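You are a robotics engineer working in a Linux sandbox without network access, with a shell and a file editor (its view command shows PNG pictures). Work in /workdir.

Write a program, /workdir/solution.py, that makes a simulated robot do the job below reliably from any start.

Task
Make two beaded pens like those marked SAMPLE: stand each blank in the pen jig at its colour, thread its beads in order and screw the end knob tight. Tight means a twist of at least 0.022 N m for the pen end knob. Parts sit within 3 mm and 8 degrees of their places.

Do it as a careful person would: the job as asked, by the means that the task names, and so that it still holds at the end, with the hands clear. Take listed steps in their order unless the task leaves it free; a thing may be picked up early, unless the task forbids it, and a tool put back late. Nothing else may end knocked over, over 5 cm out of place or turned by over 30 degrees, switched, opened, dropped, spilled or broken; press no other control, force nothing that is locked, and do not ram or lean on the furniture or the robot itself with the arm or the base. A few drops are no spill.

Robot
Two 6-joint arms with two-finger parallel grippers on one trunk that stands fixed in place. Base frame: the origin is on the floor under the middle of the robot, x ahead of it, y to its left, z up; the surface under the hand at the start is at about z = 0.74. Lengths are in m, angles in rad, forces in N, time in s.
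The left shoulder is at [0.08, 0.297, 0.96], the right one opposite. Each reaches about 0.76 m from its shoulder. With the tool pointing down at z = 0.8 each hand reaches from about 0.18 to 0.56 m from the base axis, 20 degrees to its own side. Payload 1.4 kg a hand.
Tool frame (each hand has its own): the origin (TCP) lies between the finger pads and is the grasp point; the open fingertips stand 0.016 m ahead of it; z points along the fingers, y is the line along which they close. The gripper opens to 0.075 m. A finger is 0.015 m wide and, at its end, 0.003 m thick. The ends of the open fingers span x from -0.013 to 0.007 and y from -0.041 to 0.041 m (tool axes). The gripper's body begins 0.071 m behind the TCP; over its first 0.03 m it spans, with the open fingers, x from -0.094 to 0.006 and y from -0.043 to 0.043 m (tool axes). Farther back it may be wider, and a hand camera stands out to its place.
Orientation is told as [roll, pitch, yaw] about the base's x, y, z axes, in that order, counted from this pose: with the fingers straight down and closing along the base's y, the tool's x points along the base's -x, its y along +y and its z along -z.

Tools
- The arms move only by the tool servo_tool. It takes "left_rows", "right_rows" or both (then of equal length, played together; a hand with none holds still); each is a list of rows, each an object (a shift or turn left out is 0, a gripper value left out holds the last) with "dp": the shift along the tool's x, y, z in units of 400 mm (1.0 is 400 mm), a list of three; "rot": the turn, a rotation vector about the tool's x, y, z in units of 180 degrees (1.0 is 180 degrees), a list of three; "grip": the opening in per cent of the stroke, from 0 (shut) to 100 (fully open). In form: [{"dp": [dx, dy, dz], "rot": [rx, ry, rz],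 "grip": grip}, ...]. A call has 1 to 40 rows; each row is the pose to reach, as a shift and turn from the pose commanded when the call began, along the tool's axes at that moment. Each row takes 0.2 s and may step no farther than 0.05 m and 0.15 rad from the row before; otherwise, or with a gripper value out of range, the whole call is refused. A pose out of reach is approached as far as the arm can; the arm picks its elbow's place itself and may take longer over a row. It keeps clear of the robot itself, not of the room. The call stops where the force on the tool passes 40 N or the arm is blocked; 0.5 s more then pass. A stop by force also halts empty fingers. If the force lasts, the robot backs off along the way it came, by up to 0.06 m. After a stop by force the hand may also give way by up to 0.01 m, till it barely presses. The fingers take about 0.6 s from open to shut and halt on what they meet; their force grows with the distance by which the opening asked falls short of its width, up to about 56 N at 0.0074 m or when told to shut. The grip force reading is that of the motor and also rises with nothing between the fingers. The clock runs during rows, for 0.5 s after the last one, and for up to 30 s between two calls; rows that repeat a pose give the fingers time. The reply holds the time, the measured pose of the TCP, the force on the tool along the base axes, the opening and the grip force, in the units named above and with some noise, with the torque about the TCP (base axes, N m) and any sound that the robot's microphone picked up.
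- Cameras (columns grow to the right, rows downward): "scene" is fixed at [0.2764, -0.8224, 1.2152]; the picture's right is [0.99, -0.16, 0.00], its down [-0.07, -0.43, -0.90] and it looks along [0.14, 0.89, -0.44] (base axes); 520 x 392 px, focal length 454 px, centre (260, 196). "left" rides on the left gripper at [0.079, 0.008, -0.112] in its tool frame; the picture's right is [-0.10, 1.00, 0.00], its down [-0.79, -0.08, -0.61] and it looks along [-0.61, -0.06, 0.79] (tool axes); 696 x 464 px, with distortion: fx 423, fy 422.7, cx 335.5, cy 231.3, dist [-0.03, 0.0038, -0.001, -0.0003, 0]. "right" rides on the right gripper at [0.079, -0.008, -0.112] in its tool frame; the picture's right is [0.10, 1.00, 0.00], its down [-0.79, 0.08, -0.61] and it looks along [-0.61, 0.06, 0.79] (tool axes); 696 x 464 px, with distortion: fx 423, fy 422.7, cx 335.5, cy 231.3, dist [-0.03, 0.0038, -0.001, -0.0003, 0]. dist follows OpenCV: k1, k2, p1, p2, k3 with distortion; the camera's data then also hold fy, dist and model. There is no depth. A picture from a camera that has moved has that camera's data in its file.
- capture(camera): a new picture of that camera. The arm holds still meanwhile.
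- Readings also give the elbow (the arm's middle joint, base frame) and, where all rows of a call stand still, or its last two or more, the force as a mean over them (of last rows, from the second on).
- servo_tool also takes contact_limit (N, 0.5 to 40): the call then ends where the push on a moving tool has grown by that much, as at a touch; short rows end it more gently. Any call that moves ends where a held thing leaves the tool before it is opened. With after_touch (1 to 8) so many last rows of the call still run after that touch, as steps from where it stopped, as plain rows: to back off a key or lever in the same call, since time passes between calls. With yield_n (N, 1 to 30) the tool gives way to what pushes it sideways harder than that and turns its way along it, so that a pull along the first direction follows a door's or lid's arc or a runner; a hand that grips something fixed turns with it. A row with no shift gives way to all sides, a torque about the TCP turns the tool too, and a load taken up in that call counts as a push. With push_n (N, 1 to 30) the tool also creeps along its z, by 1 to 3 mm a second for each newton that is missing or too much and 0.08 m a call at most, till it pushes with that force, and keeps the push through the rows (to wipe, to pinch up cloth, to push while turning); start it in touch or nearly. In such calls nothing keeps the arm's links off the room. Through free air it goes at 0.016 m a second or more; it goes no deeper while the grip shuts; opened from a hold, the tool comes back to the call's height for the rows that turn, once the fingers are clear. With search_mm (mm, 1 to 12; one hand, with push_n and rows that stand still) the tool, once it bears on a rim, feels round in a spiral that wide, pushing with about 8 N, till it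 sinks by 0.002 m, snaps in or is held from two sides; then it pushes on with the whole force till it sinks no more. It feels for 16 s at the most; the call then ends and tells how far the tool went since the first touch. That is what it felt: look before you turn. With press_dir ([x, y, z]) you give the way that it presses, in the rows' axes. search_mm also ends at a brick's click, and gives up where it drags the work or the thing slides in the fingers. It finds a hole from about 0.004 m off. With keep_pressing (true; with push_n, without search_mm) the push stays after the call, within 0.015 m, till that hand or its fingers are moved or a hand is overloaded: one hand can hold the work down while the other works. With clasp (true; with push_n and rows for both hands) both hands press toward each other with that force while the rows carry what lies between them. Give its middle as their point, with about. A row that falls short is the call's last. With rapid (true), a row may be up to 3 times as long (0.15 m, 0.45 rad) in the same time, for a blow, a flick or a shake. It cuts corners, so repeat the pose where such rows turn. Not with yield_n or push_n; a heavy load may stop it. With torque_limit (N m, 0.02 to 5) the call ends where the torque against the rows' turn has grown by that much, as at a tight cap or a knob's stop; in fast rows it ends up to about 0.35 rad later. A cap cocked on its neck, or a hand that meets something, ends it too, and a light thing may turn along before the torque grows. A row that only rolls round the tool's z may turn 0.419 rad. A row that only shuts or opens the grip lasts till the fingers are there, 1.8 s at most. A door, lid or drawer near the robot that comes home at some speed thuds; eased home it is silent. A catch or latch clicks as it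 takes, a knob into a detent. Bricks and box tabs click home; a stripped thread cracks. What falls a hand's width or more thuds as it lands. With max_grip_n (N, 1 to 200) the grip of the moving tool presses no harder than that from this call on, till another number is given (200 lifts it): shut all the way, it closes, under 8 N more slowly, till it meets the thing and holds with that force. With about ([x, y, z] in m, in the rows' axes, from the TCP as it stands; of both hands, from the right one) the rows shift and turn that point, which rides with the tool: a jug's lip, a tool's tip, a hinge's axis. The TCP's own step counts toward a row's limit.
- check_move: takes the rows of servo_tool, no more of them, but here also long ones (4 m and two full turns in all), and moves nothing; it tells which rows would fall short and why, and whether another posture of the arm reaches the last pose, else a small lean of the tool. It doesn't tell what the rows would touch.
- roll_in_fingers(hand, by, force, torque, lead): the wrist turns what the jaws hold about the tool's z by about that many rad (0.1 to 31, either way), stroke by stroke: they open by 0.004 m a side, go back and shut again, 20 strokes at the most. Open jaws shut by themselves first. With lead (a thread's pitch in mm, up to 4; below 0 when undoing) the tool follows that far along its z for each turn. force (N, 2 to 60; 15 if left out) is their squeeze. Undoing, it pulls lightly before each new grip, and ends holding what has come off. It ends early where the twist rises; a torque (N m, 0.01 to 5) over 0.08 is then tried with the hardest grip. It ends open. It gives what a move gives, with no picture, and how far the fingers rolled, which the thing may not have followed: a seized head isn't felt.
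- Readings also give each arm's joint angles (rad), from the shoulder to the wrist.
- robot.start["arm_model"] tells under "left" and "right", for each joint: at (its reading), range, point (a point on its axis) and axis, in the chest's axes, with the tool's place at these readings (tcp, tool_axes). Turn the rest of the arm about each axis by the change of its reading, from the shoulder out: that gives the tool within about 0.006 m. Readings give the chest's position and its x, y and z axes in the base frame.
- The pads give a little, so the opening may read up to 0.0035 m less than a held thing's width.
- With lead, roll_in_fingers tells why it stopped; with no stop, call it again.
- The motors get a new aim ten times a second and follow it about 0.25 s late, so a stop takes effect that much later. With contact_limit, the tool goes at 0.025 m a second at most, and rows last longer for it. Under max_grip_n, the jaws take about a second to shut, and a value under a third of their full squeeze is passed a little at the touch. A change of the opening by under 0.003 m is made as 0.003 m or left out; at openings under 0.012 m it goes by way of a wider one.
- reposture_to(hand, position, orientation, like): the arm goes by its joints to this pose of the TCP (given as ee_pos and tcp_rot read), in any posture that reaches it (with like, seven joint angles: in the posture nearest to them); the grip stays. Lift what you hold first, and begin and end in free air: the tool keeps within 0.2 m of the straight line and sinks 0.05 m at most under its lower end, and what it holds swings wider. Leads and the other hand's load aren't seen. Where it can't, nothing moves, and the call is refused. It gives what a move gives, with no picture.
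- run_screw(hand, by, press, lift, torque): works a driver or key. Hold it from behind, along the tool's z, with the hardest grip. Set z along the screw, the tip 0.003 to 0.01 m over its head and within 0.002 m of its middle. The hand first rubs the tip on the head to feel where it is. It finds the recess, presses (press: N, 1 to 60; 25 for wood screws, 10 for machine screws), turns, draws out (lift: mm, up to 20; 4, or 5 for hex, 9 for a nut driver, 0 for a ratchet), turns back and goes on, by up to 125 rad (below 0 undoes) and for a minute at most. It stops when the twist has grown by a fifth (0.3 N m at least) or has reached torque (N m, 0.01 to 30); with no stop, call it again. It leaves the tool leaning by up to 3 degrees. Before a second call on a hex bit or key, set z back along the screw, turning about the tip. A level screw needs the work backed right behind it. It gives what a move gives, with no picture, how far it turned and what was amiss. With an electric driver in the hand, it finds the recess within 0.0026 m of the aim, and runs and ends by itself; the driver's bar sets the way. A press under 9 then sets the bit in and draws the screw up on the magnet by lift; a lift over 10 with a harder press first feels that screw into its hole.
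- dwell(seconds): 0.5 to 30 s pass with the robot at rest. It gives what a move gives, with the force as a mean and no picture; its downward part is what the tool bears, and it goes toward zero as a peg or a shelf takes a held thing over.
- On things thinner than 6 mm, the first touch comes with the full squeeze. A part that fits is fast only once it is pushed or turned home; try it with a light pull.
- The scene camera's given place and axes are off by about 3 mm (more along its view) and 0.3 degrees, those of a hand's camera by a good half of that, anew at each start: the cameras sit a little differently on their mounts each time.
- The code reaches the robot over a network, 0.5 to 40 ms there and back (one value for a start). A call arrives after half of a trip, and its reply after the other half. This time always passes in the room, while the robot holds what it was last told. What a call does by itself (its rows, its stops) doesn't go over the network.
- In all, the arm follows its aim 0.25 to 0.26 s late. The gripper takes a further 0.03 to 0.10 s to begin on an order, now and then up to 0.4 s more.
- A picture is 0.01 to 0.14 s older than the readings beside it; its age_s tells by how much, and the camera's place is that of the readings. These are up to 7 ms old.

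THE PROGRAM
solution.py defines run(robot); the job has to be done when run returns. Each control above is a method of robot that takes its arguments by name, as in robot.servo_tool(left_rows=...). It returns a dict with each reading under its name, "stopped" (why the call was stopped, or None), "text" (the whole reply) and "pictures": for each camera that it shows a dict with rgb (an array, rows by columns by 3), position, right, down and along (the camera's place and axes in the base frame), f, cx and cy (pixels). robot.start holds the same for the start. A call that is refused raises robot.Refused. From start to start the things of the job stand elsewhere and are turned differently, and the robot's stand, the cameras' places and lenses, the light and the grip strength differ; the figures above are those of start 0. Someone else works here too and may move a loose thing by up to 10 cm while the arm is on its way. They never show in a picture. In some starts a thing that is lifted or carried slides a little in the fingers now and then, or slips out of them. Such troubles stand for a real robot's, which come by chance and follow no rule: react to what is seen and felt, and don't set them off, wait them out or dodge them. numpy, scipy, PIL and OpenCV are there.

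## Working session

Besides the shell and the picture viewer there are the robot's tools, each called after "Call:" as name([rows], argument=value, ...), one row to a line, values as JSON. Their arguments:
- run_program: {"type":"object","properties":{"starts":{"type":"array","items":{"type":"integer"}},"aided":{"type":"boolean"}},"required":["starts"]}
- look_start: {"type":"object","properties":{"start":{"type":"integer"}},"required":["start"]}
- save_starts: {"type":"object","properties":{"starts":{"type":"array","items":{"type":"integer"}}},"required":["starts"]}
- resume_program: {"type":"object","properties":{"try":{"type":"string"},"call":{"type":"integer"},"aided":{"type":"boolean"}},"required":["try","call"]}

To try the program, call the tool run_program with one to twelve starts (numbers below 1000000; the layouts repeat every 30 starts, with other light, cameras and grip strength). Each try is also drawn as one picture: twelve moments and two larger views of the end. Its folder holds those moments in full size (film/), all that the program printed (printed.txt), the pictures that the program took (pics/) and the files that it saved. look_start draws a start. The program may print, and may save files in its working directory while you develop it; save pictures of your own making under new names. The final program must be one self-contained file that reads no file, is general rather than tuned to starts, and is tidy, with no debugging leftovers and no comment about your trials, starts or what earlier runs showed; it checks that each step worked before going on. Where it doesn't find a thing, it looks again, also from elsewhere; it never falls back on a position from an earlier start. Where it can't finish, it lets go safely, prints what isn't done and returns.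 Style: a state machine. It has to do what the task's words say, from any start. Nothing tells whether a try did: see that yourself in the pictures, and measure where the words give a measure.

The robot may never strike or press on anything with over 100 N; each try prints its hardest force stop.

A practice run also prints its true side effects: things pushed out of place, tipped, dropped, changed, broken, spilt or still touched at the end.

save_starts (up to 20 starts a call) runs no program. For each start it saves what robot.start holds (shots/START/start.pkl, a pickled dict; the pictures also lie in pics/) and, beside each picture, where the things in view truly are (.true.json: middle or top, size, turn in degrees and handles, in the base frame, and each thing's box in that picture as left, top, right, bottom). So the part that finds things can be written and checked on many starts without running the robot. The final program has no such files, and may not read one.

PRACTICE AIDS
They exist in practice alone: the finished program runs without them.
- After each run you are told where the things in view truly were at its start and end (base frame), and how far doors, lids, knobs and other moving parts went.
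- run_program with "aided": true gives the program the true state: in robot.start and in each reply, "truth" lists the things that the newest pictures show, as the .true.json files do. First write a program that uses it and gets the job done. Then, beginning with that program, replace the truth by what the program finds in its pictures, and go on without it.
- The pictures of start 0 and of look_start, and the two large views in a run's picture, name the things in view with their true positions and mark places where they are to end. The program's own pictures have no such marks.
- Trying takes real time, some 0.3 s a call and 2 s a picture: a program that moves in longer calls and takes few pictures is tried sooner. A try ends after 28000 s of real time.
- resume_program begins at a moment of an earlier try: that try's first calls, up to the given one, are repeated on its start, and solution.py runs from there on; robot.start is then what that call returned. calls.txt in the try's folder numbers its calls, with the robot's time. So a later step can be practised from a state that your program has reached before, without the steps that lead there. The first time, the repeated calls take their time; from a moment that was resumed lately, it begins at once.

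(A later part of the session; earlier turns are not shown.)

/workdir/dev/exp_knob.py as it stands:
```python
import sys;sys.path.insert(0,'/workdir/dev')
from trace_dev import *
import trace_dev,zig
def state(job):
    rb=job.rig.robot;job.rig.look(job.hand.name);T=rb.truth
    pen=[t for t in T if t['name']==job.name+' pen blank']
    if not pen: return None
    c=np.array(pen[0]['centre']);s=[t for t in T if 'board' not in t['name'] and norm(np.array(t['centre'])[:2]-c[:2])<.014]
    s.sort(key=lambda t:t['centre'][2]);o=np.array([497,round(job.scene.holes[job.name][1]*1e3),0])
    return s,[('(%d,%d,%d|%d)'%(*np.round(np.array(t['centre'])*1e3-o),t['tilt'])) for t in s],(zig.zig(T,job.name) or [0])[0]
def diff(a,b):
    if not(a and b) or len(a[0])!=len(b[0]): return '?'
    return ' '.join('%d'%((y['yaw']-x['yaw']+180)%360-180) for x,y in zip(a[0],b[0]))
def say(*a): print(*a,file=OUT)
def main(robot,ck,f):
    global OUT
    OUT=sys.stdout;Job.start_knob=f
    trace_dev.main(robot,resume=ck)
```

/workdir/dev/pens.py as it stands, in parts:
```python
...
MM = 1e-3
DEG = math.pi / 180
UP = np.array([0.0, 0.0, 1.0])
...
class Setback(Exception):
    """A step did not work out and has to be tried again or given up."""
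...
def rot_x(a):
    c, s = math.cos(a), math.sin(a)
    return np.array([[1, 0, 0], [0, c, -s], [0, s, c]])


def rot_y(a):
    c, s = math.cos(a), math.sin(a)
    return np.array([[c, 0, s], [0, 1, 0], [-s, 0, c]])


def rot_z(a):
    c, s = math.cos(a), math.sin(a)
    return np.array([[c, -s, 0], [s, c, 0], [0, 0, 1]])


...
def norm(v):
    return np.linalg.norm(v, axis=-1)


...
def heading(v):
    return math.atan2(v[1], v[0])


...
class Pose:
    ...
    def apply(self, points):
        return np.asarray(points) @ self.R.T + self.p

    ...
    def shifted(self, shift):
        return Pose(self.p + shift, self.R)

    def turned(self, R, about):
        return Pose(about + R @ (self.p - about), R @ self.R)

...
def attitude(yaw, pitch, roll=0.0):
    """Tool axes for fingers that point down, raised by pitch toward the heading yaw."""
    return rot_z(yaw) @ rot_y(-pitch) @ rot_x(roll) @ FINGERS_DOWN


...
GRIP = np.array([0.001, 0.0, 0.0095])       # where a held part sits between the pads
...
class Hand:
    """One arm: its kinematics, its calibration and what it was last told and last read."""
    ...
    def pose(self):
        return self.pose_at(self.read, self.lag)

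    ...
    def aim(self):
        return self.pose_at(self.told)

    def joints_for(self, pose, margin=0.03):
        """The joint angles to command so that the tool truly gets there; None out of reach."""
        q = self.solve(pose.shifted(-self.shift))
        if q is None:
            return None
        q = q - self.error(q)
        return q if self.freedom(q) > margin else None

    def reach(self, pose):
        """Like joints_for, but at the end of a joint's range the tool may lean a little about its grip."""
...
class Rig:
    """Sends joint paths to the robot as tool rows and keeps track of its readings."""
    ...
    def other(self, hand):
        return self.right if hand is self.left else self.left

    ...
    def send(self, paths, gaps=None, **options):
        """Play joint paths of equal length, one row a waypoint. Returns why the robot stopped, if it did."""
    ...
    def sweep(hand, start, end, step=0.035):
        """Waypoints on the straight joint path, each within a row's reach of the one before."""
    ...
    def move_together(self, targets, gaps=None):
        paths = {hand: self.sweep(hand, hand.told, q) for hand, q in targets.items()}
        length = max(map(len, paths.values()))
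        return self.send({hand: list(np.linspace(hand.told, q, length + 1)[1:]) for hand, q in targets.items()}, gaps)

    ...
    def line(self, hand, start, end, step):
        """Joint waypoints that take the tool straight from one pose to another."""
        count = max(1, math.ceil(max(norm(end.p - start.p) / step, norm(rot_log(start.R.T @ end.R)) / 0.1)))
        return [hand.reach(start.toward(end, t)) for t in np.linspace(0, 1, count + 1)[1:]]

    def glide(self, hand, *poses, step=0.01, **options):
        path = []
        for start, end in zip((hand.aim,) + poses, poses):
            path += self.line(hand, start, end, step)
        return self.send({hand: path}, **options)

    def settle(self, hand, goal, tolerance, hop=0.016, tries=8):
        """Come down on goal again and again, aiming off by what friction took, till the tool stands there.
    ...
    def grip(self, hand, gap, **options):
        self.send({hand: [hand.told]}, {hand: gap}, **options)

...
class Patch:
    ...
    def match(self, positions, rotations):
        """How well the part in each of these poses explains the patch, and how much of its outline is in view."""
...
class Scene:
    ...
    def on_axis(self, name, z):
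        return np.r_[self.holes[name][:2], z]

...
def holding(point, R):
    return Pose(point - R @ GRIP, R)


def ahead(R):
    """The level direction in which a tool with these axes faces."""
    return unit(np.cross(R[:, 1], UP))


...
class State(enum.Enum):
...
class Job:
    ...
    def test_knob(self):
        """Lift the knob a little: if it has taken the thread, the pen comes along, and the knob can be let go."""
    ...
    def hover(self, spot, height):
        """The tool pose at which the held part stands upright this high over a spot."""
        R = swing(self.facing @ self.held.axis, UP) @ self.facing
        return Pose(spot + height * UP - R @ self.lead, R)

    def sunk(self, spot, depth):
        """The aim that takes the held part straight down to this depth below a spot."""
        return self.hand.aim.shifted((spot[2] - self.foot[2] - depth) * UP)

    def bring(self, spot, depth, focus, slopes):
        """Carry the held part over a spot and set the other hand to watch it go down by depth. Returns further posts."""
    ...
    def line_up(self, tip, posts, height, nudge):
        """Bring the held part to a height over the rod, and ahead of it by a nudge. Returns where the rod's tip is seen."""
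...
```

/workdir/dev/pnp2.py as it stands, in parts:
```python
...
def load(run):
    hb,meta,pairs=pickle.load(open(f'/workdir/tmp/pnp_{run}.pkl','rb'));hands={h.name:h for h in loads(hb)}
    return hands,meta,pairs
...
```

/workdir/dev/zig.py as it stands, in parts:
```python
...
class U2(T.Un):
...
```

```bash
cd /workdir; tail -16 runs/058_start45/moves.txt | cut -c1-170; echo; sed -n 8,24p runs/059_start45/moves.txt | cut -c1-170
```

```text
669 l 4 t768.9 grip [497.8  45.3 930.4] lag [ 0.  -0.2 -1. ] dq [0.13, -0.01, 0.32, -0.33, 0.24, 0.03] gap13.2 F [0.8, -2.7, 1.0] 
672 l 4 t771.3 grip [499.3  44.3 924.3] lag [-0.1  0.4  1. ] dq [0.03, -0.26, 0.3, -0.2, 0.24, -0.13] gap13.2 F [-3.2, 1.9, -0.7] 
673 l 4 t772.7 grip [499.8  43.5 923.5] lag [0.5 0.2 1.1] dq [-0.12, -0.27, 0.29, -0.36, 0.07, -0.26] gap13.2 F [4.2, -4.7, 2.1] 
677 l 1 t773.9 grip [499.7  43.6 922.7] lag [0.4 0.3 1.2] dq [-0.01, -0.24, 0.22, -0.25, 0.09, -0.21] gap13.2 F [0.2, -0.6, -0.5] 
679 l 1 t774.7 grip [499.9  43.5 922. ] lag [0.5 0.2 1.4] dq [-0.02, -0.25, 0.19, -0.27, 0.09, -0.23] gap13.2 F [0.5, -1.4, 0.2] 
681 l 1 t775.5 grip [499.8  43.5 921.4] lag [0.5 0.2 1.8] dq [0.0, -0.23, 0.05, -0.12, 0.09, -0.21] gap13.2 F [0.7, -1.3, 0.6] 
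683 l 1 t776.2 grip [499.9  43.5 921.2] lag [0.5 0.1 2.5] dq [0.0, -0.24, -0.07, -0.01, 0.09, -0.21] gap13.2 F [0.2, -0.4, 1.2] 
685 l 1 t777.0 grip [498.6  44.5 917.2] lag [-0.7  1.1 -0.5] dq [-0.02, -0.25, 0.56, -0.25, 0.09, -0.22] gap13.2 F [0.3, -1.1, 0.8] 
687 l 1 t777.7 grip [499.   44.6 916.7] lag [-0.4  1.2 -0.1] dq [-0.17, -0.16, 0.31, -0.09, 0.04, -0.28] gap13.2 F [-5.1, 4.2, -1.4] 
689 l 1 t778.5 grip [499.4  44.6 916.6] lag [0.  1.2 0.8] dq [-0.06, -0.21, 0.22, -0.07, 0.13, -0.22] gap13.2 F [0.4, -1.1, 1.5] 
691 l 1 t779.2 grip [499.4  44.5 916.6] lag [0.1 1.2 1.6] dq [-0.05, -0.2, 0.01, 0.11, 0.12, -0.28] gap13.2 F [-0.3, 0.1, 1.2] 
693 l 1 t780.0 grip [499.5  44.5 916.1] lag [0.2 1.2 2.1] dq [-0.02, -0.12, -0.23, 0.32, 0.14, -0.32] gap13.2 F [-6.6, 6.0, -1.8] 
695 l 1 t780.7 grip [499.5  44.5 916.6] lag [0.1 1.1 3.5] dq [-0.06, -0.26, -0.29, 0.41, 0.11, -0.35] gap13.2 F [1.9, -2.0, 1.8] 
697 l 1 t781.5 grip [499.8  44.4 916.6] lag [0.5 1.  4.5] dq [-0.07, -0.28, -0.44, 0.49, 0.16, -0.33] gap13.2 F [2.0, -1.5, 2.6] 
699 l 1 t782.2 grip [499.6  44.5 916.6] lag [0.2 1.1 5.4] dq [-0.12, -0.62, -0.04, 0.19, 0.12, -0.45] gap13.2 F [2.2, -1.6, 2.3] 
701 l 9 t784.6 grip [500.   44.4 925.5] lag [ 0.6  1.  -1.7] dq [-0.18, 0.06, 0.33, -0.39, 0.15, -0.39] gap13.2 F [-8.5, 6.5, -3.1] 

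678 l 4 t777.1 grip [499.3  42.1 923.5] lag [ 0.2  0.4 -2.2] dq [-0.01, 0.48, -0.46, 0.41, -0.17, 0.2] gap13.2 F [8.0, -7.7, 1.9] 
679 l 4 t778.4 grip [498.4  43.6 922. ] lag [-0.9  1.1 -3.4] dq [-0.04, 0.06, 0.59, -0.27, -0.08, 0.02] gap13.2 F [1.4, -0.3, -0.3] 
680 l 4 t779.7 grip [498.7  43.2 923.6] lag [-0.9  0.9 -2.4] dq [-0.11, -0.19, 0.83, -0.48, -0.11, -0.06] gap13.2 F [3.0, -2.9, 1.2] 
684 l 1 t781.0 grip [498.7  43.2 923.4] lag [-0.9  0.9 -1.7] dq [-0.05, -0.17, 0.61, -0.28, -0.11, -0.09] gap13.2 F [0.4, -0.5, -0.1] 
686 l 1 t781.7 grip [499.1  42.8 922.9] lag [-0.6  0.5 -1.2] dq [-0.09, -0.2, 0.57, -0.35, -0.15, -0.07] gap13.2 F [5.8, -5.6, 1.6] 
688 l 1 t782.5 grip [499.1  42.7 922.5] lag [-0.5  0.5 -0.7] dq [-0.03, -0.16, 0.39, -0.21, -0.15, -0.07] gap13.2 F [-0.4, 0.4, -0.6] 
690 l 1 t783.2 grip [500.1  41.9 922.4] lag [ 0.5 -0.4  0.2] dq [-0.08, -0.12, 0.18, -0.32, -0.18, -0.11] gap13.2 F [0.6, -0.3, -0.4] 
692 l 1 t784.0 grip [500.2  41.9 921.8] lag [ 0.5 -0.4  0.5] dq [-0.08, -0.14, 0.14, -0.29, -0.18, -0.11] gap13.2 F [1.3, 0.2, 0.0] 
694 l 1 t784.7 grip [499.1  42.8 918.4] lag [-0.5  0.5 -1.9] dq [-0.06, -0.17, 0.67, -0.48, -0.15, -0.12] gap13.2 F [1.1, -0.3, 0.3] 
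696 l 1 t785.5 grip [499.2  42.6 918.4] lag [-0.5  0.4 -1. ] dq [-0.07, -0.17, 0.48, -0.32, -0.17, -0.07] gap13.2 F [7.8, -6.7, 1.7] 
698 l 1 t786.2 grip [498.8  43.8 916.6] lag [-0.9  1.6 -1.8] dq [-0.13, -0.16, 0.65, -0.25, 0.08, -0.08] gap13.2 F [-5.6, 4.9, -1.6] 
700 l 1 t787.0 grip [499.   43.7 916.6] lag [-0.7  1.4 -0.8] dq [-0.03, -0.14, 0.4, -0.07, 0.07, -0.07] gap13.2 F [-0.8, 0.4, 0.0] 
702 l 1 t787.7 grip [498.9  43.9 916.7] lag [-0.7  1.6  0.3] dq [-0.04, -0.34, 0.55, -0.14, 0.12, -0.06] gap13.2 F [1.8, -2.4, 1.2] 
704 l 1 t788.5 grip [498.9  43.7 916.7] lag [-0.7  1.4  1.1] dq [-0.04, -0.31, 0.27, 0.09, 0.07, -0.12] gap13.2 F [0.0, 0.7, 1.5] 
706 l 1 t789.2 grip [499.   44.  916.3] lag [-0.7  1.8  1.8] dq [-0.19, -0.47, 0.44, -0.03, 0.08, -0.25] gap13.2 F [-7.3, 5.2, -0.1] 
708 l 2 t790.4 grip [499.1  44.6 916.4] lag [-0.7  2.   1.8] dq [-0.09, -0.81, 1.02, -0.46, -0.23, -0.32] gap13.2 F [-9.1, 8.3, -1.2] 
709 l 8 t792.5 grip [499.2  44.4 926.7] lag [-0.6  1.8 -1.9] dq [-0.11, -0.49, 1.25, -0.69, -0.25, -0.13] gap13.2 F [-1.2, 2.1, -1.3] 
```

```bash
cd /workdir; python - <<'EOF'
s=open('dev/exp_knob.py').read()
s=s.replace("OUT=sys.stdout;Job.start_knob=f\n","""OUT=sys.stdout
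    def g(self):
        try: f(self)
        except Setback as e: say('SETBACK',e)
        return State.DONE
    Job.start_knob=g
""")
open('dev/exp_knob.py','w').write(s)
EOF
cat > solution.py <<'EOF'
import sys;sys.path.insert(0,'/workdir/dev')
import exp_knob
from exp_knob import *
def f(self):
    rig, hand = self.rig, self.hand
    tip = self.scene.on_axis(self.name, TIP)
    posts=self.bring(tip, self.descent, tip, ROD_SLOPES)
    tip = self.line_up(tip, posts, 0.0055, 0)
    for h in (.02,.02,.025):
        rig.settle(hand,self.hover(tip,h),.001,tries=2);z=[]
        for q in rig.line(hand,hand.aim,hand.aim.shifted(-.012*UP),0.0008):
            rig.send({hand:[q]});z.append((self.foot-tip)[2]*1e3)
        say('free',np.array(z))
    tip = self.line_up(tip, posts, 0.0055, 0)
    a=state(self);say('est',(self.foot-tip)*1e3,a[1][0],a[1][-2:])
    for q in rig.line(hand,hand.aim,self.sunk(tip, 0.004),0.0004):
        rig.send({hand:[q]});b=state(self)
        say('%.1f'%((self.foot-tip)[2]*1e3),*([b[1][0],b[1][-2:],diff(a,b),'zig%.1f'%b[2]] if set(diff(a,b).split())-{'0'} else []))
        a=b
def run(robot):
    exp_knob.main(robot,'/workdir/runs/045_start45/ck/663_start_knob.pkl',f)
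EOF
python -c "import solution"
```

```text
(no output)
```

Call:
resume_program(try="045_start45", call=663, aided=true)

```text
start 45: the program ran to its end; ended at 853 s after 137 calls; force stops 0; side effects: pen end1 is still touched; picture: runs/060_start45/film.png
truly, at the start (base frame, m): pink pen blank middle [0.651, 0.131, 0.827], turned -74.0 degrees; cream ball bead middle [0.533, -0.099, 0.748], turned -9.0 degrees; gold spacer bead middle [0.386, -0.283, 0.752], turned -91.0 degrees; red book bead middle [0.554, 0.204, 0.751], turned 157.0 degrees; gold spacer bead middle [0.626, -0.025, 0.744], turned -12.0 degrees; pink ball bead middle [0.317, 0.021, 0.748], turned 30.0 degrees; teal pen blank middle [0.635, 0.189, 0.827], turned -74.0 degrees; purple cube bead middle [0.516, 0.192, 0.755], turned -166.0 degrees; yellow daisy bead middle [0.434, -0.284, 0.753], turned -91.0 degrees; white barrel bead middle [0.375, -0.001, 0.75], turned 53.0 degrees; gold spacer bead middle [0.388, -0.191, 0.752], turned -91.0 degrees; green ball bead middle [0.652, 0.031, 0.748], turned -92.0 degrees; pen end knob middle [0.495, 0.302, 0.756], turned 147.0 degrees; pen end knob middle [0.458, 0.202, 0.756], turned -90.0 degrees; orange cube bead middle [0.387, -0.237, 0.755], turned -91.0 degrees; blue ball bead middle [0.458, 0.294, 0.756], turned -90.0 degrees
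truly, at the end (base frame, m): pink pen blank middle [0.497, 0.044, 0.828], turned -120.0 degrees; cream ball bead middle [0.497, 0.044, 0.842], turned -5.0 degrees; gold spacer bead middle [0.496, 0.044, 0.854], turned -144.0 degrees; red book bead middle [0.497, 0.043, 0.869], turned 123.0 degrees; gold spacer bead middle [0.498, -0.026, 0.884], turned -9.0 degrees; pink ball bead middle [0.496, 0.043, 0.896], turned -25.0 degrees; teal pen blank middle [0.498, -0.026, 0.828], turned -58.0 degrees; purple cube bead middle [0.498, -0.026, 0.841], turned 140.0 degrees; yellow daisy bead middle [0.498, -0.025, 0.854], turned -57.0 degrees; white barrel bead middle [0.498, -0.026, 0.869], turned 45.0 degrees; gold spacer bead middle [0.497, 0.043, 0.884], turned -118.0 degrees; green ball bead middle [0.497, -0.026, 0.896], turned -98.0 degrees; pen end knob middle [0.495, 0.302, 0.756], turned 146.0 degrees; pen end knob middle [0.496, 0.043, 0.916], turned -52.0 degrees; bead board middle [0.409, -0.214, 0.746], turned -91.0 degrees; pen blank holder middle [0.639, 0.16, 0.76], turned -74.0 degrees
free [19.1 18.9 18.9 16.7 15.2 15.1 15.  14.9 12.3 11.5 11.3 11.2 10.6  9.2  8.9  5.9]
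free [17.5 17.3 14.7 14.6 14.3 13.9 13.9 12.4 11.  10.6 10.7 10.7 10.4  8.8  8.1  7.9]
free [25.  24.6 24.4 21.7 21.6 21.6 19.1 19.1 18.7 18.7 18.2 16.8 15.  14.9 15.  12.6]
est [-0.1  0.3  6.2] (0,-1,828|2) ['(-1,-3,896|2)', '(-2,-3,923|1)']
6.3
6.3
6.3
6.4
6.4
6.4
6.4
6.3
4.8
4.8
4.5
4.7
4.7
4.7
4.5
2.9
2.6
2.6
2.6
2.5
2.5
0.1 (0,-1,828|2) ['(-1,-3,896|2)', '(-1,-3,917|1)'] -6 -14 -37 -27 -44 -74 0 zig0.9
-0.0
-0.0
-1.3 (0,-1,828|1) ['(-1,-2,896|1)', '(-1,-2,916|1)'] 0 0 0 1 0 0 1 zig0.8
-1.4

SUM calls 800 t 853 real 95 pens {'pink': 5, 'teal': 5} tight set() setbacks []
```

```bash
cd /workdir; cat >> dev/exp_knob.py <<'EOF'
def turn(self,a):
    hand=self.hand;centre=(hand.pose @ self.held.pose).p
    n=max(1,round(abs(a)/7));self.rig.send({hand:[hand.reach(hand.aim.turned(rot_z(a*DEG*(i+1)/n),centre)) for i in range(n)]})
def free(self,back):
    rig,hand=self.rig,self.hand
    for a in (back,20,20,20):
        turn(self,a);rig.glide(hand,hand.aim.shifted(.016*UP),step=.004);b=state(self)
        if b[0][0]['centre'][2]<.830 and b[0][-1]['centre'][2]>.92: return
        rig.glide(hand,hand.aim.shifted(-.016*UP),step=.004)
    raise Setback('stuck')
EOF
cat > solution.py <<'EOF'
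import sys;sys.path.insert(0,'/workdir/dev')
import exp_knob
from exp_knob import *
def f(self):
    rig, hand = self.rig, self.hand
    tip = self.scene.on_axis(self.name, TIP)
    posts=self.bring(tip, self.descent, tip, ROD_SLOPES)
    for nudge in (0,0,0,0,1,-1,1,-1,1.7,-1.7,1.7,-1.7):
        tip = self.line_up(tip, posts, 0.0055, nudge*MM)
        a=state(self);e=(self.foot-tip)*1e3
        rig.glide(hand,self.sunk(tip, 0.0055),step=.002);b=state(self)
        say(nudge,'est',e,a[1][0],*a[1][-2:],'>',*b[1][-2:],diff(a,b),'zig%.1f'%b[2])
        if b[2]>2.2: break
        free(self,40)
def run(robot):
    exp_knob.main(robot,'/workdir/runs/045_start45/ck/663_start_knob.pkl',f)
EOF
python -c "import solution"
```

```text
(no output)
```

Call:
resume_program(try="045_start45", call=663, aided=true)

```text
start 45: the program ran to its end; ended at 791 s after 30 calls; force stops 0; side effects: pen end1 is still touched; picture: runs/061_start45/film.png
truly, at the start (base frame, m): pink pen blank middle [0.651, 0.131, 0.827], turned -74.0 degrees; cream ball bead middle [0.533, -0.099, 0.748], turned -9.0 degrees; gold spacer bead middle [0.386, -0.283, 0.752], turned -91.0 degrees; red book bead middle [0.554, 0.204, 0.751], turned 157.0 degrees; gold spacer bead middle [0.626, -0.025, 0.744], turned -12.0 degrees; pink ball bead middle [0.317, 0.021, 0.748], turned 30.0 degrees; teal pen blank middle [0.635, 0.189, 0.827], turned -74.0 degrees; purple cube bead middle [0.516, 0.192, 0.755], turned -166.0 degrees; yellow daisy bead middle [0.434, -0.284, 0.753], turned -91.0 degrees; white barrel bead middle [0.375, -0.001, 0.75], turned 53.0 degrees; gold spacer bead middle [0.388, -0.191, 0.752], turned -91.0 degrees; green ball bead middle [0.652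, 0.031, 0.748], turned -92.0 degrees; pen end knob middle [0.495, 0.302, 0.756], turned 147.0 degrees; pen end knob middle [0.458, 0.202, 0.756], turned -90.0 degrees; orange cube bead middle [0.387, -0.237, 0.755], turned -91.0 degrees; blue ball bead middle [0.458, 0.294, 0.756], turned -90.0 degrees
truly, at the end (base frame, m): pink pen blank middle [0.498, 0.044, 0.828], turned -118.0 degrees; cream ball bead middle [0.498, 0.043, 0.842], turned 1.0 degrees; gold spacer bead middle [0.498, 0.043, 0.854], turned -133.0 degrees; red book bead middle [0.498, 0.043, 0.869], turned 124.0 degrees; gold spacer bead middle [0.498, -0.026, 0.884], turned -9.0 degrees; pink ball bead middle [0.497, 0.043, 0.896], turned -28.0 degrees; teal pen blank middle [0.498, -0.026, 0.828], turned -58.0 degrees; purple cube bead middle [0.498, -0.026, 0.841], turned 140.0 degrees; yellow daisy bead middle [0.498, -0.025, 0.854], turned -57.0 degrees; white barrel bead middle [0.498, -0.026, 0.869], turned 45.0 degrees; gold spacer bead middle [0.498, 0.043, 0.884], turned -105.0 degrees; green ball bead middle [0.497, -0.026, 0.896], turned -98.0 degrees; pen end knob middle [0.495, 0.302, 0.756], turned 146.0 degrees; pen end knob middle [0.498, 0.043, 0.916], turned -52.0 degrees; bead board middle [0.409, -0.214, 0.746], turned -91.0 degrees; pen blank holder middle [0.639, 0.16, 0.76], turned -74.0 degrees
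0 est [0.6 0.1 6.5] (0,-1,828|2) (-1,-3,896|2) (-1,-3,923|0) > (0,-2,896|1) (1,-2,916|1) -4 -8 -26 -25 -31 -77 0 zig1.0
SETBACK out of reach for the left hand

SUM calls 693 t 790 real 33 pens {'pink': 5, 'teal': 5} tight set() setbacks []
```

```bash
cd /workdir; python - <<'EOF'
s=open('dev/exp_knob.py').read()
s=s[:s.index('def free')]+'''def free(self,back):
    rig,hand=self.rig,self.hand
    for _ in range(3):
        rig.glide(hand,hand.aim.shifted((hand.pose.p-hand.aim.p)*[0,0,1]))
        rig.grip(hand,.022);turn(self,-45);rig.grip(hand,0,max_grip_n=SQUEEZE);rig.glide(hand,hand.aim.shifted(-.002*UP));turn(self,45+back);back=0
        rig.glide(hand,hand.aim.shifted(.014*UP),step=.004);b=state(self)
        if b[0][0]['centre'][2]<.830 and b[0][-1]['centre'][2]>.92: return
        rig.glide(hand,hand.aim.shifted(-.014*UP),step=.004)
    raise Setback('stuck')
'''
open('dev/exp_knob.py','w').write(s)
EOF
sed -i 's/free(self,40)/free(self,0)/' solution.py; python -c "import solution"
```

```text
(no output)
```

Call:
resume_program(try="045_start45", call=663, aided=true)

```text
start 45: the program ran to its end; ended at 814 s after 51 calls; force stops 0; side effects: pen end1 is still touched; picture: runs/062_start45/film.png
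truly, at the start (base frame, m): pink pen blank middle [0.651, 0.131, 0.827], turned -74.0 degrees; cream ball bead middle [0.533, -0.099, 0.748], turned -9.0 degrees; gold spacer bead middle [0.386, -0.283, 0.752], turned -91.0 degrees; red book bead middle [0.554, 0.204, 0.751], turned 157.0 degrees; gold spacer bead middle [0.626, -0.025, 0.744], turned -12.0 degrees; pink ball bead middle [0.317, 0.021, 0.748], turned 30.0 degrees; teal pen blank middle [0.635, 0.189, 0.827], turned -74.0 degrees; purple cube bead middle [0.516, 0.192, 0.755], turned -166.0 degrees; yellow daisy bead middle [0.434, -0.284, 0.753], turned -91.0 degrees; white barrel bead middle [0.375, -0.001, 0.75], turned 53.0 degrees; gold spacer bead middle [0.388, -0.191, 0.752], turned -91.0 degrees; green ball bead middle [0.652, 0.031, 0.748], turned -92.0 degrees; pen end knob middle [0.495, 0.302, 0.756], turned 147.0 degrees; pen end knob middle [0.458, 0.202, 0.756], turned -90.0 degrees; orange cube bead middle [0.387, -0.237, 0.755], turned -91.0 degrees; blue ball bead middle [0.458, 0.294, 0.756], turned -90.0 degrees
truly, at the end (base frame, m): pink pen blank middle [0.498, 0.046, 0.828], turned 11.0 degrees; cream ball bead middle [0.498, 0.046, 0.842], turned 104.0 degrees; gold spacer bead middle [0.498, 0.045, 0.854], turned -32.0 degrees; red book bead middle [0.499, 0.046, 0.869], turned -135.0 degrees; gold spacer bead middle [0.498, -0.026, 0.884], turned -9.0 degrees; pink ball bead middle [0.499, 0.046, 0.896], turned 114.0 degrees; teal pen blank middle [0.498, -0.026, 0.828], turned -58.0 degrees; purple cube bead middle [0.498, -0.026, 0.841], turned 140.0 degrees; yellow daisy bead middle [0.498, -0.025, 0.854], turned -57.0 degrees; white barrel bead middle [0.498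, -0.026, 0.869], turned 45.0 degrees; gold spacer bead middle [0.498, 0.046, 0.884], turned -1.0 degrees; green ball bead middle [0.497, -0.026, 0.896], turned -98.0 degrees; pen end knob middle [0.495, 0.302, 0.756], turned 146.0 degrees; pen end knob middle [0.498, 0.046, 0.916], turned 83.0 degrees; bead board middle [0.409, -0.214, 0.746], turned -91.0 degrees; pen blank holder middle [0.639, 0.16, 0.76], turned -74.0 degrees
0 est [-0.1  0.8  5.1] (0,-1,828|2) (-1,-3,896|2) (-1,-2,922|0) > (0,-2,896|1) (0,-2,916|1) -8 -39 -59 -57 -61 -68 0 zig0.7
SETBACK stuck

SUM calls 714 t 814 real 77 pens {'pink': 5, 'teal': 5} tight set() setbacks []
```

```bash
cd /workdir; cat > dev/knob1.py <<'EOF'
import sys;sys.path.insert(0,'/workdir/dev')
import exp_knob
from exp_knob import *
def make(nx=0,ny=0,ck='045_start45/ck/663_start_knob.pkl',lean=(0,0)):
  def f(self):
    rig, hand = self.rig, self.hand
    tip = self.scene.on_axis(self.name, TIP)
    posts=self.bring(tip, self.descent, tip, ROD_SLOPES)
    tip = self.line_up(tip, posts, 0.0055, 0)
    if nx or ny or any(lean):
        rig.settle(hand,self.hover(tip+[nx*MM,ny*MM,0],.0055).turned(rot_x(lean[0]*DEG)@rot_y(lean[1]*DEG),tip),.0004)
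    for _ in range(4):
        a=state(self);e=(self.foot-tip)*1e3
        rig.glide(hand,self.sunk(tip, 0.0055),step=.002);b=state(self)
        say('est',e,a[1][0],*a[1][-2:],'>',*b[1][-2:],diff(a,b),'zig%.1f'%b[2])
        if b[0][-1]['centre'][2]<.917: break
        nx2,ny2=[x*(.8-.2*_) for x in (nx,ny)];rig.glide(hand,hand.aim.shifted(.015*UP),step=.004)
        tip = self.line_up(tip, posts, 0.0055, 0);rig.settle(hand,self.hover(tip+[nx2*MM,ny2*MM,0],.0055),.0004)
    turn(self,-56);c=state(self);say('turn',c[1][0],*c[1][-2:],diff(b,c),'zig%.1f'%c[2])
  return lambda robot: exp_knob.main(robot,'/workdir/runs/'+ck,f)
EOF
cat > solution.py <<'EOF'
import sys;sys.path.insert(0,'/workdir/dev')
import knob1
run=knob1.make(1.4,1.4)
EOF
python -c "import solution"
```

```text
(no output)
```

Call:
resume_program(try="045_start45", call=663, aided=true)

```text
start 45: the program ran to its end; ended at 817 s after 52 calls; force stops 0; side effects: pen end1 is still touched; picture: runs/063_start45/film.png
truly, at the start (base frame, m): pink pen blank middle [0.651, 0.131, 0.827], turned -74.0 degrees; cream ball bead middle [0.533, -0.099, 0.748], turned -9.0 degrees; gold spacer bead middle [0.386, -0.283, 0.752], turned -91.0 degrees; red book bead middle [0.554, 0.204, 0.751], turned 157.0 degrees; gold spacer bead middle [0.626, -0.025, 0.744], turned -12.0 degrees; pink ball bead middle [0.317, 0.021, 0.748], turned 30.0 degrees; teal pen blank middle [0.635, 0.189, 0.827], turned -74.0 degrees; purple cube bead middle [0.516, 0.192, 0.755], turned -166.0 degrees; yellow daisy bead middle [0.434, -0.284, 0.753], turned -91.0 degrees; white barrel bead middle [0.375, -0.001, 0.75], turned 53.0 degrees; gold spacer bead middle [0.388, -0.191, 0.752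], turned -91.0 degrees; green ball bead middle [0.652, 0.031, 0.748], turned -92.0 degrees; pen end knob middle [0.495, 0.302, 0.756], turned 147.0 degrees; pen end knob middle [0.458, 0.202, 0.756], turned -90.0 degrees; orange cube bead middle [0.387, -0.237, 0.755], turned -91.0 degrees; blue ball bead middle [0.458, 0.294, 0.756], turned -90.0 degrees
truly, at the end (base frame, m): pink pen blank middle [0.498, 0.044, 0.828], turned -124.0 degrees; cream ball bead middle [0.498, 0.043, 0.842], turned -1.0 degrees; gold spacer bead middle [0.498, 0.044, 0.854], turned -117.0 degrees; red book bead middle [0.497, 0.043, 0.869], turned 139.0 degrees; gold spacer bead middle [0.498, -0.026, 0.884], turned -9.0 degrees; pink ball bead middle [0.495, 0.04, 0.896], turned 40.0 degrees; teal pen blank middle [0.498, -0.026, 0.828], turned -58.0 degrees; purple cube bead middle [0.498, -0.026, 0.841], turned 140.0 degrees; yellow daisy bead middle [0.498, -0.025, 0.854], turned -57.0 degrees; white barrel bead middle [0.498, -0.026, 0.869], turned 45.0 degrees; gold spacer bead middle [0.497, 0.043, 0.884], turned -84.0 degrees; green ball bead middle [0.497, -0.026, 0.896], turned -98.0 degrees; pen end knob middle [0.495, 0.302, 0.756], turned 146.0 degrees; pen end knob middle [0.497, 0.042, 0.916], turned -108.0 degrees; pen blank holder middle [0.639, 0.16, 0.76], turned -74.0 degrees; bead board middle [0.481, 0.225, 0.746], turned -90.0 degrees
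est [2.1 0.1 8.4] (0,-1,828|2) (-1,-3,896|2) (1,-2,926|1) > (1,-4,896|2) (4,-3,917|2) 0 0 0 0 0 0 1 zig1.1
est [0.3 1.2 4.6] (0,-1,828|1) (-1,-3,896|1) (-1,-1,922|1) > (-2,-4,896|1) (0,-1,916|1) 1 1 1 1 2 2 1 zig3.3
turn (1,-1,828|1) (-2,-5,896|2) (0,-3,916|1) -11 -11 -11 -11 -12 -11 -56 zig2.7

SUM calls 715 t 816 real 67 pens {'pink': 5, 'teal': 5} tight set() setbacks []
```

```bash
cd /workdir; cat > dev/drift.py <<'EOF'
import glob,re,sys,numpy as np
np.set_printoptions(precision=2,suppress=True,linewidth=200)
def moves(run):
    M=[]
    for l in open(run+'/moves.txt'):
        m=re.match(r'(\d+) (\w) (\d+) t\S+ grip \[(.*?)\] lag \[(.*?)\]',l)
        if m: M.append((int(m[1]),m[2],int(m[3]),np.array(m[4].split(),float),np.array(m[5].split(),float)))
    return M
D={'thread':[],'start_knob':[]};E={'thread':[],'start_knob':[]}
for run in sorted(sum([glob.glob(f'/workdir/runs/{a}*') for a in sys.argv[1:]],[])):
    try: M=moves(run);L=open(run+'/log.txt').read().split('\n')
    except FileNotFoundError: continue
    st=None
    for l in L:
        if l.startswith('=='): st=l.split()[2]
        m=re.match(r'\s+(\d+) find_tip .* foot\[(.*?)\]',l)
        if m and st in D:
            c=int(m[1]);f=np.array(m[2].split(),float)
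            nxt=[x for x in M if x[0]==c+1]
            if nxt and nxt[0][2] in(5,6,7) and 2<f[2]<9:
                prev=[x for x in M if x[0]<c and x[1]==nxt[0][1]][-1];d=nxt[0][3]-prev[3]
                if -16<d[2]<-3: D[st].append(d);E[st].append(f)
for k in D:
    d=np.array(D[k]);e=np.array(E[k]);r=np.linalg.norm(d[:,:2],axis=1);t=np.linalg.norm((d+e)[:,:2],axis=1)
    print(k,len(d),'drift mean',d.mean(0),'pct',np.percentile(r,[25,50,75,90,97,100]),'resid',np.percentile(np.linalg.norm(e[:,:2],axis=1),[50,90,100]),'total',np.percentile(t,[25,50,75,90,97,100]))
EOF
python dev/drift.py 046 047 048 049 050 052 053 054 055
```

```text
thread 296 drift mean [  0.2    0.08 -10.43] pct [0.31 0.54 0.91 1.39 3.04 5.69] resid [0.52 1.02 5.91] total [0.45 0.74 1.12 1.71 3.28 8.57]
start_knob 53 drift mean [ 0.68  0.41 -7.12] pct [0.7  0.98 1.48 1.88 2.26 4.56] resid [0.58 0.92 3.2 ] total [0.71 1.08 1.75 2.37 3.23 4.11]
```

```bash
cd /workdir; cat > solution.py <<'EOF'
import sys;sys.path.insert(0,'/workdir/dev')
from pens import *
np.set_printoptions(precision=2,suppress=True,linewidth=200)
def run(robot):
    rig=Rig(robot);R=collections.defaultdict(list);rnd=np.random.default_rng(0)
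    for h in rig.hands: rig.move_together({h:h.rest})
    for hand,yaw,pitch in ((rig.right,52,25),(rig.right,80,30),(rig.left,-37,30),(rig.left,-60,25)):
        rig.move_together({rig.other(hand):rig.other(hand).rest})
        for k in range(16):
            goal=holding(np.array([.498,-.04*hand.side+.02*k/16,.965])+rnd.normal(size=3)*MM,attitude(yaw*DEG,pitch*DEG))
            if k==0: rig.move_together({hand:hand.reach(goal.shifted(.02*UP))})
            rig.settle(hand,goal,.0005);a=hand.pose.apply(GRIP);e0=a-goal.apply(GRIP);how='SFBC'[k%4]
            end=hand.aim.shifted((goal.apply(GRIP)[2]-.0065-a[2])*UP)
            if how=='S': rig.glide(hand,end,step=.002)
            if how=='F': rig.glide(hand,end,step=.01)
            if how in 'BC':
                hop=.016 if how=='B' else .008
                bias=hand.told-hand.reach(goal);low=goal.shifted(-.0065*UP);above=hand.reach(low.shifted(hop*UP+.0065*UP*(how=='C')))
                rig.send({hand:rig.sweep(hand,hand.told,above+bias)+list(np.linspace(above,hand.reach(low),3)+bias)})
            e=hand.pose.apply(GRIP)-goal.apply(GRIP)+.0065*UP
            R[how].append(np.r_[norm(e0[:2]),norm((e-e0)[:2]),norm(e[:2]),e[2]]*1e3)
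    for k,v in R.items():
        v=np.array(v);print(k,'rms',np.sqrt((v**2).mean(0)),'zmean %.1f'%v[:,3].mean(),np.sort(v[:,2])[-6:])
EOF
python -c "import solution"
```

```text
(no output)
```

Call:
run_program(starts=[45,126,124,72])

```text
start 45: the program crashed; ended at 3 s after 3 calls; force stops 0; side effects: none; picture: runs/064_start45/film.png
truly, at the start (base frame, m): pink pen blank middle [0.651, 0.131, 0.827], turned -74.0 degrees; cream ball bead middle [0.533, -0.099, 0.748], turned -9.0 degrees; gold spacer bead middle [0.386, -0.283, 0.752], turned -91.0 degrees; red book bead middle [0.554, 0.204, 0.751], turned 157.0 degrees; gold spacer bead middle [0.626, -0.025, 0.744], turned -12.0 degrees; pink ball bead middle [0.317, 0.021, 0.748], turned 30.0 degrees; teal pen blank middle [0.635, 0.189, 0.827], turned -74.0 degrees; purple cube bead middle [0.516, 0.192, 0.755], turned -166.0 degrees; yellow daisy bead middle [0.434, -0.284, 0.753], turned -91.0 degrees; white barrel bead middle [0.375, -0.001, 0.75], turned 53.0 degrees; gold spacer bead middle [0.388, -0.191, 0.752], turned -91.0 degrees; green ball bead middle [0.652, 0.031, 0.748], turned -92.0 degrees; pen end knob middle [0.495, 0.302, 0.756], turned 147.0 degrees; pen end knob middle [0.458, 0.202, 0.756], turned -90.0 degrees; orange cube bead middle [0.387, -0.237, 0.755], turned -91.0 degrees; blue ball bead middle [0.458, 0.294, 0.756], turned -90.0 degrees
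truly, at the end (base frame, m): pink pen blank middle [0.651, 0.131, 0.827], turned -74.0 degrees; cream ball bead middle [0.533, -0.099, 0.748], turned -9.0 degrees; gold spacer bead middle [0.386, -0.283, 0.752], turned -91.0 degrees; red book bead middle [0.554, 0.204, 0.751], turned 157.0 degrees; gold spacer bead middle [0.626, -0.025, 0.744], turned -12.0 degrees; pink ball bead middle [0.317, 0.021, 0.748], turned 30.0 degrees; teal pen blank middle [0.635, 0.189, 0.827], turned -74.0 degrees; purple cube bead middle [0.516, 0.192, 0.755], turned -166.0 degrees; yellow daisy bead middle [0.434, -0.284, 0.753], turned -91.0 degrees; white barrel bead middle [0.375, -0.001, 0.75], turned 53.0 degrees; gold spacer bead middle [0.388, -0.191, 0.752], turned -91.0 degrees; green ball bead middle [0.652, 0.031, 0.748], turned -92.0 degrees; pen end knob middle [0.495, 0.302, 0.756], turned 147.0 degrees; pen end knob middle [0.458, 0.202, 0.756], turned -90.0 degrees; orange cube bead middle [0.387, -0.237, 0.755], turned -91.0 degrees; blue ball bead middle [0.458, 0.294, 0.756], turned -90.0 degrees
Traceback (most recent call last):
  File "solution.py", line 11, in run
    if k==0: rig.move_together({hand:hand.reach(goal.shifted(.02*UP))})
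                                     ~~~~~~~~~~^^^^^^^^^^^^^^^^^^^^^^
  File "/workdir/dev/pens.py", line 289, in reach
    raise Setback(f'out of reach for the {self.name} hand')
pens.Setback: out of reach for the right hand

start 126: the program crashed; ended at 5 s after 3 calls; force stops 0; side effects: none; picture: runs/064_start126/film.png
truly, at the start (base frame, m): pink pen blank middle [0.695, -0.084, 0.827], turned -76.0 degrees; cream ball bead middle [0.588, -0.38, 0.748], turned -10.0 degrees; gold spacer bead middle [0.388, -0.445, 0.752], turned -100.0 degrees; red book bead middle [0.538, 0.093, 0.749], turned 160.0 degrees; gold spacer bead middle [0.399, -0.149, 0.744], turned 86.0 degrees; pink ball bead middle [0.322, -0.098, 0.748], turned 62.0 degrees; teal pen blank middle [0.68, -0.026, 0.827], turned -76.0 degrees; purple cube bead middle [0.592, -0.03, 0.747], turned -79.0 degrees; yellow daisy bead middle [0.539, -0.484, 0.745], turned -133.0 degrees; white barrel bead middle [0.334, -0.228, 0.75], turned -78.0 degrees; gold spacer bead middle [0.43, -0.353, 0.752], turned 29.0 degrees; green ball bead middle [0.518, -0.002, 0.756], turned 116.0 degrees; pen end knob middle [0.492, 0.135, 0.756], turned -88.0 degrees; pen end knob middle [0.472, 0.015, 0.756], turned 148.0 degrees; blue ball bead middle [0.444, 0.133, 0.756], turned -88.0 degrees; bead board middle [0.471, 0.065, 0.746], turned -88.0 degrees
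truly, at the end (base frame, m): pink pen blank middle [0.695, -0.084, 0.827], turned -76.0 degrees; cream ball bead middle [0.588, -0.38, 0.748], turned -10.0 degrees; gold spacer bead middle [0.388, -0.445, 0.752], turned -100.0 degrees; red book bead middle [0.538, 0.093, 0.749], turned 160.0 degrees; gold spacer bead middle [0.399, -0.149, 0.744], turned 86.0 degrees; pink ball bead middle [0.322, -0.098, 0.748], turned 62.0 degrees; teal pen blank middle [0.68, -0.026, 0.827], turned -76.0 degrees; purple cube bead middle [0.592, -0.03, 0.747], turned -79.0 degrees; yellow daisy bead middle [0.539, -0.484, 0.745], turned -133.0 degrees; white barrel bead middle [0.334, -0.228, 0.75], turned -78.0 degrees; gold spacer bead middle [0.43, -0.353, 0.752], turned 29.0 degrees; green ball bead middle [0.518, -0.002, 0.756], turned 116.0 degrees; pen end knob middle [0.492, 0.135, 0.756], turned -88.0 degrees; pen end knob middle [0.472, 0.015, 0.756], turned 148.0 degrees; orange cube bead middle [0.396, -0.4, 0.755], turned -100.0 degrees; bead board middle [0.423, -0.381, 0.746], turned -100.0 degrees
Traceback (most recent call last):
  File "solution.py", line 11, in run
    if k==0: rig.move_together({hand:hand.reach(goal.shifted(.02*UP))})
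                                     ~~~~~~~~~~^^^^^^^^^^^^^^^^^^^^^^
  File "/workdir/dev/pens.py", line 289, in reach
    raise Setback(f'out of reach for the {self.name} hand')
pens.Setback: out of reach for the right hand

start 124: the program crashed; ended at 4 s after 3 calls; force stops 0; side effects: none; picture: runs/064_start124/film.png
truly, at the start (base frame, m): pink pen blank middle [0.669, 0.016, 0.827], turned -90.0 degrees; cream ball bead middle [0.479, -0.351, 0.748], turned -167.0 degrees; gold spacer bead middle [0.387, -0.251, 0.752], turned -69.0 degrees; red book bead middle [0.547, 0.19, 0.751], turned 151.0 degrees; gold spacer bead middle [0.634, -0.061, 0.744], turned -39.0 degrees; pink ball bead middle [0.377, -0.011, 0.748], turned 175.0 degrees; teal pen blank middle [0.669, 0.076, 0.827], turned -90.0 degrees; purple cube bead middle [0.512, 0.099, 0.747], turned -95.0 degrees; yellow daisy bead middle [0.59, -0.35, 0.745], turned 135.0 degrees; white barrel bead middle [0.491, -0.164, 0.75], turned -12.0 degrees; gold spacer bead middle [0.354, -0.165, 0.752], turned -69.0 degrees; pen end knob middle [0.427, 0.272, 0.756], turned -76.0 degrees; pen end knob middle [0.402, 0.171, 0.756], turned -76.0 degrees; blue ball bead middle [0.381, 0.261, 0.756], turned -76.0 degrees; bead board middle [0.42, 0.199, 0.746], turned -76.0 degrees; letter f block middle [0.453, 0.335, 0.752], turned -95.0 degrees
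truly, at the end (base frame, m): pink pen blank middle [0.669, 0.016, 0.827], turned -90.0 degrees; cream ball bead middle [0.479, -0.351, 0.748], turned -167.0 degrees; gold spacer bead middle [0.387, -0.251, 0.752], turned -69.0 degrees; red book bead middle [0.547, 0.19, 0.751], turned 151.0 degrees; gold spacer bead middle [0.634, -0.061, 0.744], turned -39.0 degrees; pink ball bead middle [0.377, -0.011, 0.748], turned 175.0 degrees; teal pen blank middle [0.669, 0.076, 0.827], turned -90.0 degrees; purple cube bead middle [0.512, 0.099, 0.747], turned -95.0 degrees; yellow daisy bead middle [0.59, -0.35, 0.745], turned 135.0 degrees; white barrel bead middle [0.491, -0.164, 0.75], turned -12.0 degrees; gold spacer bead middle [0.354, -0.165, 0.752], turned -69.0 degrees; pen end knob middle [0.427, 0.272, 0.756], turned -76.0 degrees; pen end knob middle [0.402, 0.171, 0.756], turned -76.0 degrees; blue ball bead middle [0.381, 0.261, 0.756], turned -76.0 degrees; orange cube bead middle [0.37, -0.208, 0.755], turned -69.0 degrees; letter f block middle [0.453, 0.335, 0.752], turned -95.0 degrees
Traceback (most recent call last):
  File "solution.py", line 11, in run
    if k==0: rig.move_together({hand:hand.reach(goal.shifted(.02*UP))})
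                                     ~~~~~~~~~~^^^^^^^^^^^^^^^^^^^^^^
  File "/workdir/dev/pens.py", line 289, in reach
    raise Setback(f'out of reach for the {self.name} hand')
pens.Setback: out of reach for the right hand

start 72: the program crashed; ended at 4 s after 3 calls; force stops 0; side effects: none; picture: runs/064_start72/film.png
truly, at the start (base frame, m): pink pen blank middle [0.634, 0.143, 0.827], turned -65.0 degrees; cream ball bead middle [0.504, -0.304, 0.756], turned 12.0 degrees; gold spacer bead middle [0.459, -0.319, 0.752], turned -90.0 degrees; red book bead middle [0.414, 0.176, 0.759], turned -77.0 degrees; gold spacer bead middle [0.534, -0.142, 0.744], turned 119.0 degrees; pink ball bead middle [0.435, 0.002, 0.748], turned 63.0 degrees; teal pen blank middle [0.609, 0.198, 0.827], turned -65.0 degrees; purple cube bead middle [0.424, 0.132, 0.755], turned -77.0 degrees; yellow daisy bead middle [0.363, -0.356, 0.745], turned -117.0 degrees; white barrel bead middle [0.404, -0.145, 0.75], turned 64.0 degrees; gold spacer bead middle [0.459, -0.227, 0.752], turned -90.0 degrees; green ball bead middle [0.663, -0.01, 0.748], turned 134.0 degrees; pen end knob middle [0.492, 0.138, 0.748], turned -10.0 degrees; pen end knob middle [0.377, 0.121, 0.756], turned -77.0 degrees; blue ball bead middle [0.356, 0.21, 0.756], turned -77.0 degrees; bead board middle [0.395, 0.149, 0.746], turned -77.0 degrees
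truly, at the end (base frame, m): pink pen blank middle [0.634, 0.143, 0.827], turned -65.0 degrees; cream ball bead middle [0.504, -0.304, 0.756], turned 12.0 degrees; gold spacer bead middle [0.459, -0.319, 0.752], turned -90.0 degrees; red book bead middle [0.414, 0.176, 0.759], turned -77.0 degrees; gold spacer bead middle [0.534, -0.142, 0.744], turned 119.0 degrees; pink ball bead middle [0.435, 0.002, 0.748], turned 63.0 degrees; teal pen blank middle [0.609, 0.198, 0.827], turned -65.0 degrees; purple cube bead middle [0.424, 0.132, 0.755], turned -77.0 degrees; yellow daisy bead middle [0.363, -0.356, 0.745], turned -117.0 degrees; white barrel bead middle [0.404, -0.145, 0.75], turned 64.0 degrees; gold spacer bead middle [0.459, -0.227, 0.752], turned -90.0 degrees; green ball bead middle [0.663, -0.01, 0.748], turned 134.0 degrees; pen end knob middle [0.492, 0.138, 0.748], turned -10.0 degrees; pen end knob middle [0.377, 0.121, 0.756], turned -77.0 degrees; blue ball bead middle [0.356, 0.21, 0.756], turned -77.0 degrees; letter f block middle [0.453, 0.335, 0.752], turned -95.0 degrees
Traceback (most recent call last):
  File "solution.py", line 11, in run
    if k==0: rig.move_together({hand:hand.reach(goal.shifted(.02*UP))})
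                                     ~~~~~~~~~~^^^^^^^^^^^^^^^^^^^^^^
  File "/workdir/dev/pens.py", line 289, in reach
    raise Setback(f'out of reach for the {self.name} hand')
pens.Setback: out of reach for the right hand
```

```bash
cd /workdir; python - <<'EOF'
import sys,glob;sys.path.insert(0,'dev')
from zig import *
out=[]
for run in sorted(glob.glob('runs/055_*')):
    for f in sorted(glob.glob(run+'/ck/*test_knob.pkl')):
        job,_=U2(open(f,'rb')).load();h=job.hand;R=job.facing
        print(h.name,'%.0f/%.0f'%(heading(ahead(R))/DEG,math.atan2(R[:,2]@ahead(R),-R[2,2])/DEG),'%.0f'%(job.scene.holes[job.name][1]*1e3),end='; ')
class Rb: pass
for nm,yaw,pitch,y in (('right',52,25,-.055),('right',80,30,-.105),('left',-37,30,-.005),('left',-60,25,.045)):
    h=Hand(nm,np.array([0,0,.96]));print(nm,[h.joints_for(holding(np.array([.498,y,z]),attitude(yaw*DEG,pitch*DEG))) is not None for z in (.915,.925,.95)])
EOF
```

```text
right 80/35 -106; right 72/30 -176; right 72/30 -175; right 52/25 -106; right 90/41 -5; left 8/50 -75; right 90/40 -6; right 83/40 -76; left 26/55 -26; left 26/36 44; right 80/35 -105; right 72/30 -176; right 80/30 -107; right 79/40 -176; left 12/73 -124; right 50/35 -55; right 80/30 -105; right 79/45 -176; left 33/40 95; left 27/50 25; right [True, True, True]
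right [True, True, True]
left [True, True, True]
left [True, True, True]
```

```bash
cd /workdir; python - <<'EOF'
s=open('solution.py').read()
s=s.replace("for hand,yaw,pitch in ((rig.right,52,25),(rig.right,80,30),(rig.left,-37,30),(rig.left,-60,25)):","for hand,yaw,pitch,y in ((rig.right,52,25,-.106),(rig.right,80,35,-.106),(rig.left,26,45,.03),(rig.left,-37,30,-.005)):")
s=s.replace("[.498,-.04*hand.side+.02*k/16,.965]","[.498,y,.925]")
s=s.replace("if k==0: rig.move_together({hand:hand.reach(goal.shifted(.02*UP))})","if k==0: rig.move_together({hand:hand.reach(goal.shifted(.02*UP))},{hand:.013})")
open('solution.py','w').write(s)
EOF
python - <<'EOF'
import sys;sys.path.insert(0,'/workdir/dev')
from pens import *
for nm,yaw,pitch,y in (('right',52,25,-.106),('right',80,35,-.106),('left',26,45,.03),('left',-37,30,-.005)):
    h=Hand(nm,np.array([0,0,.96]));print(nm,[h.joints_for(holding(np.array([.498,y,z]),attitude(yaw*DEG,pitch*DEG))) is not None for z in (.915,.925,.95)])
EOF
```

```text
right [True, True, True]
right [True, True, True]
left [True, True, True]
left [True, True, True]
```

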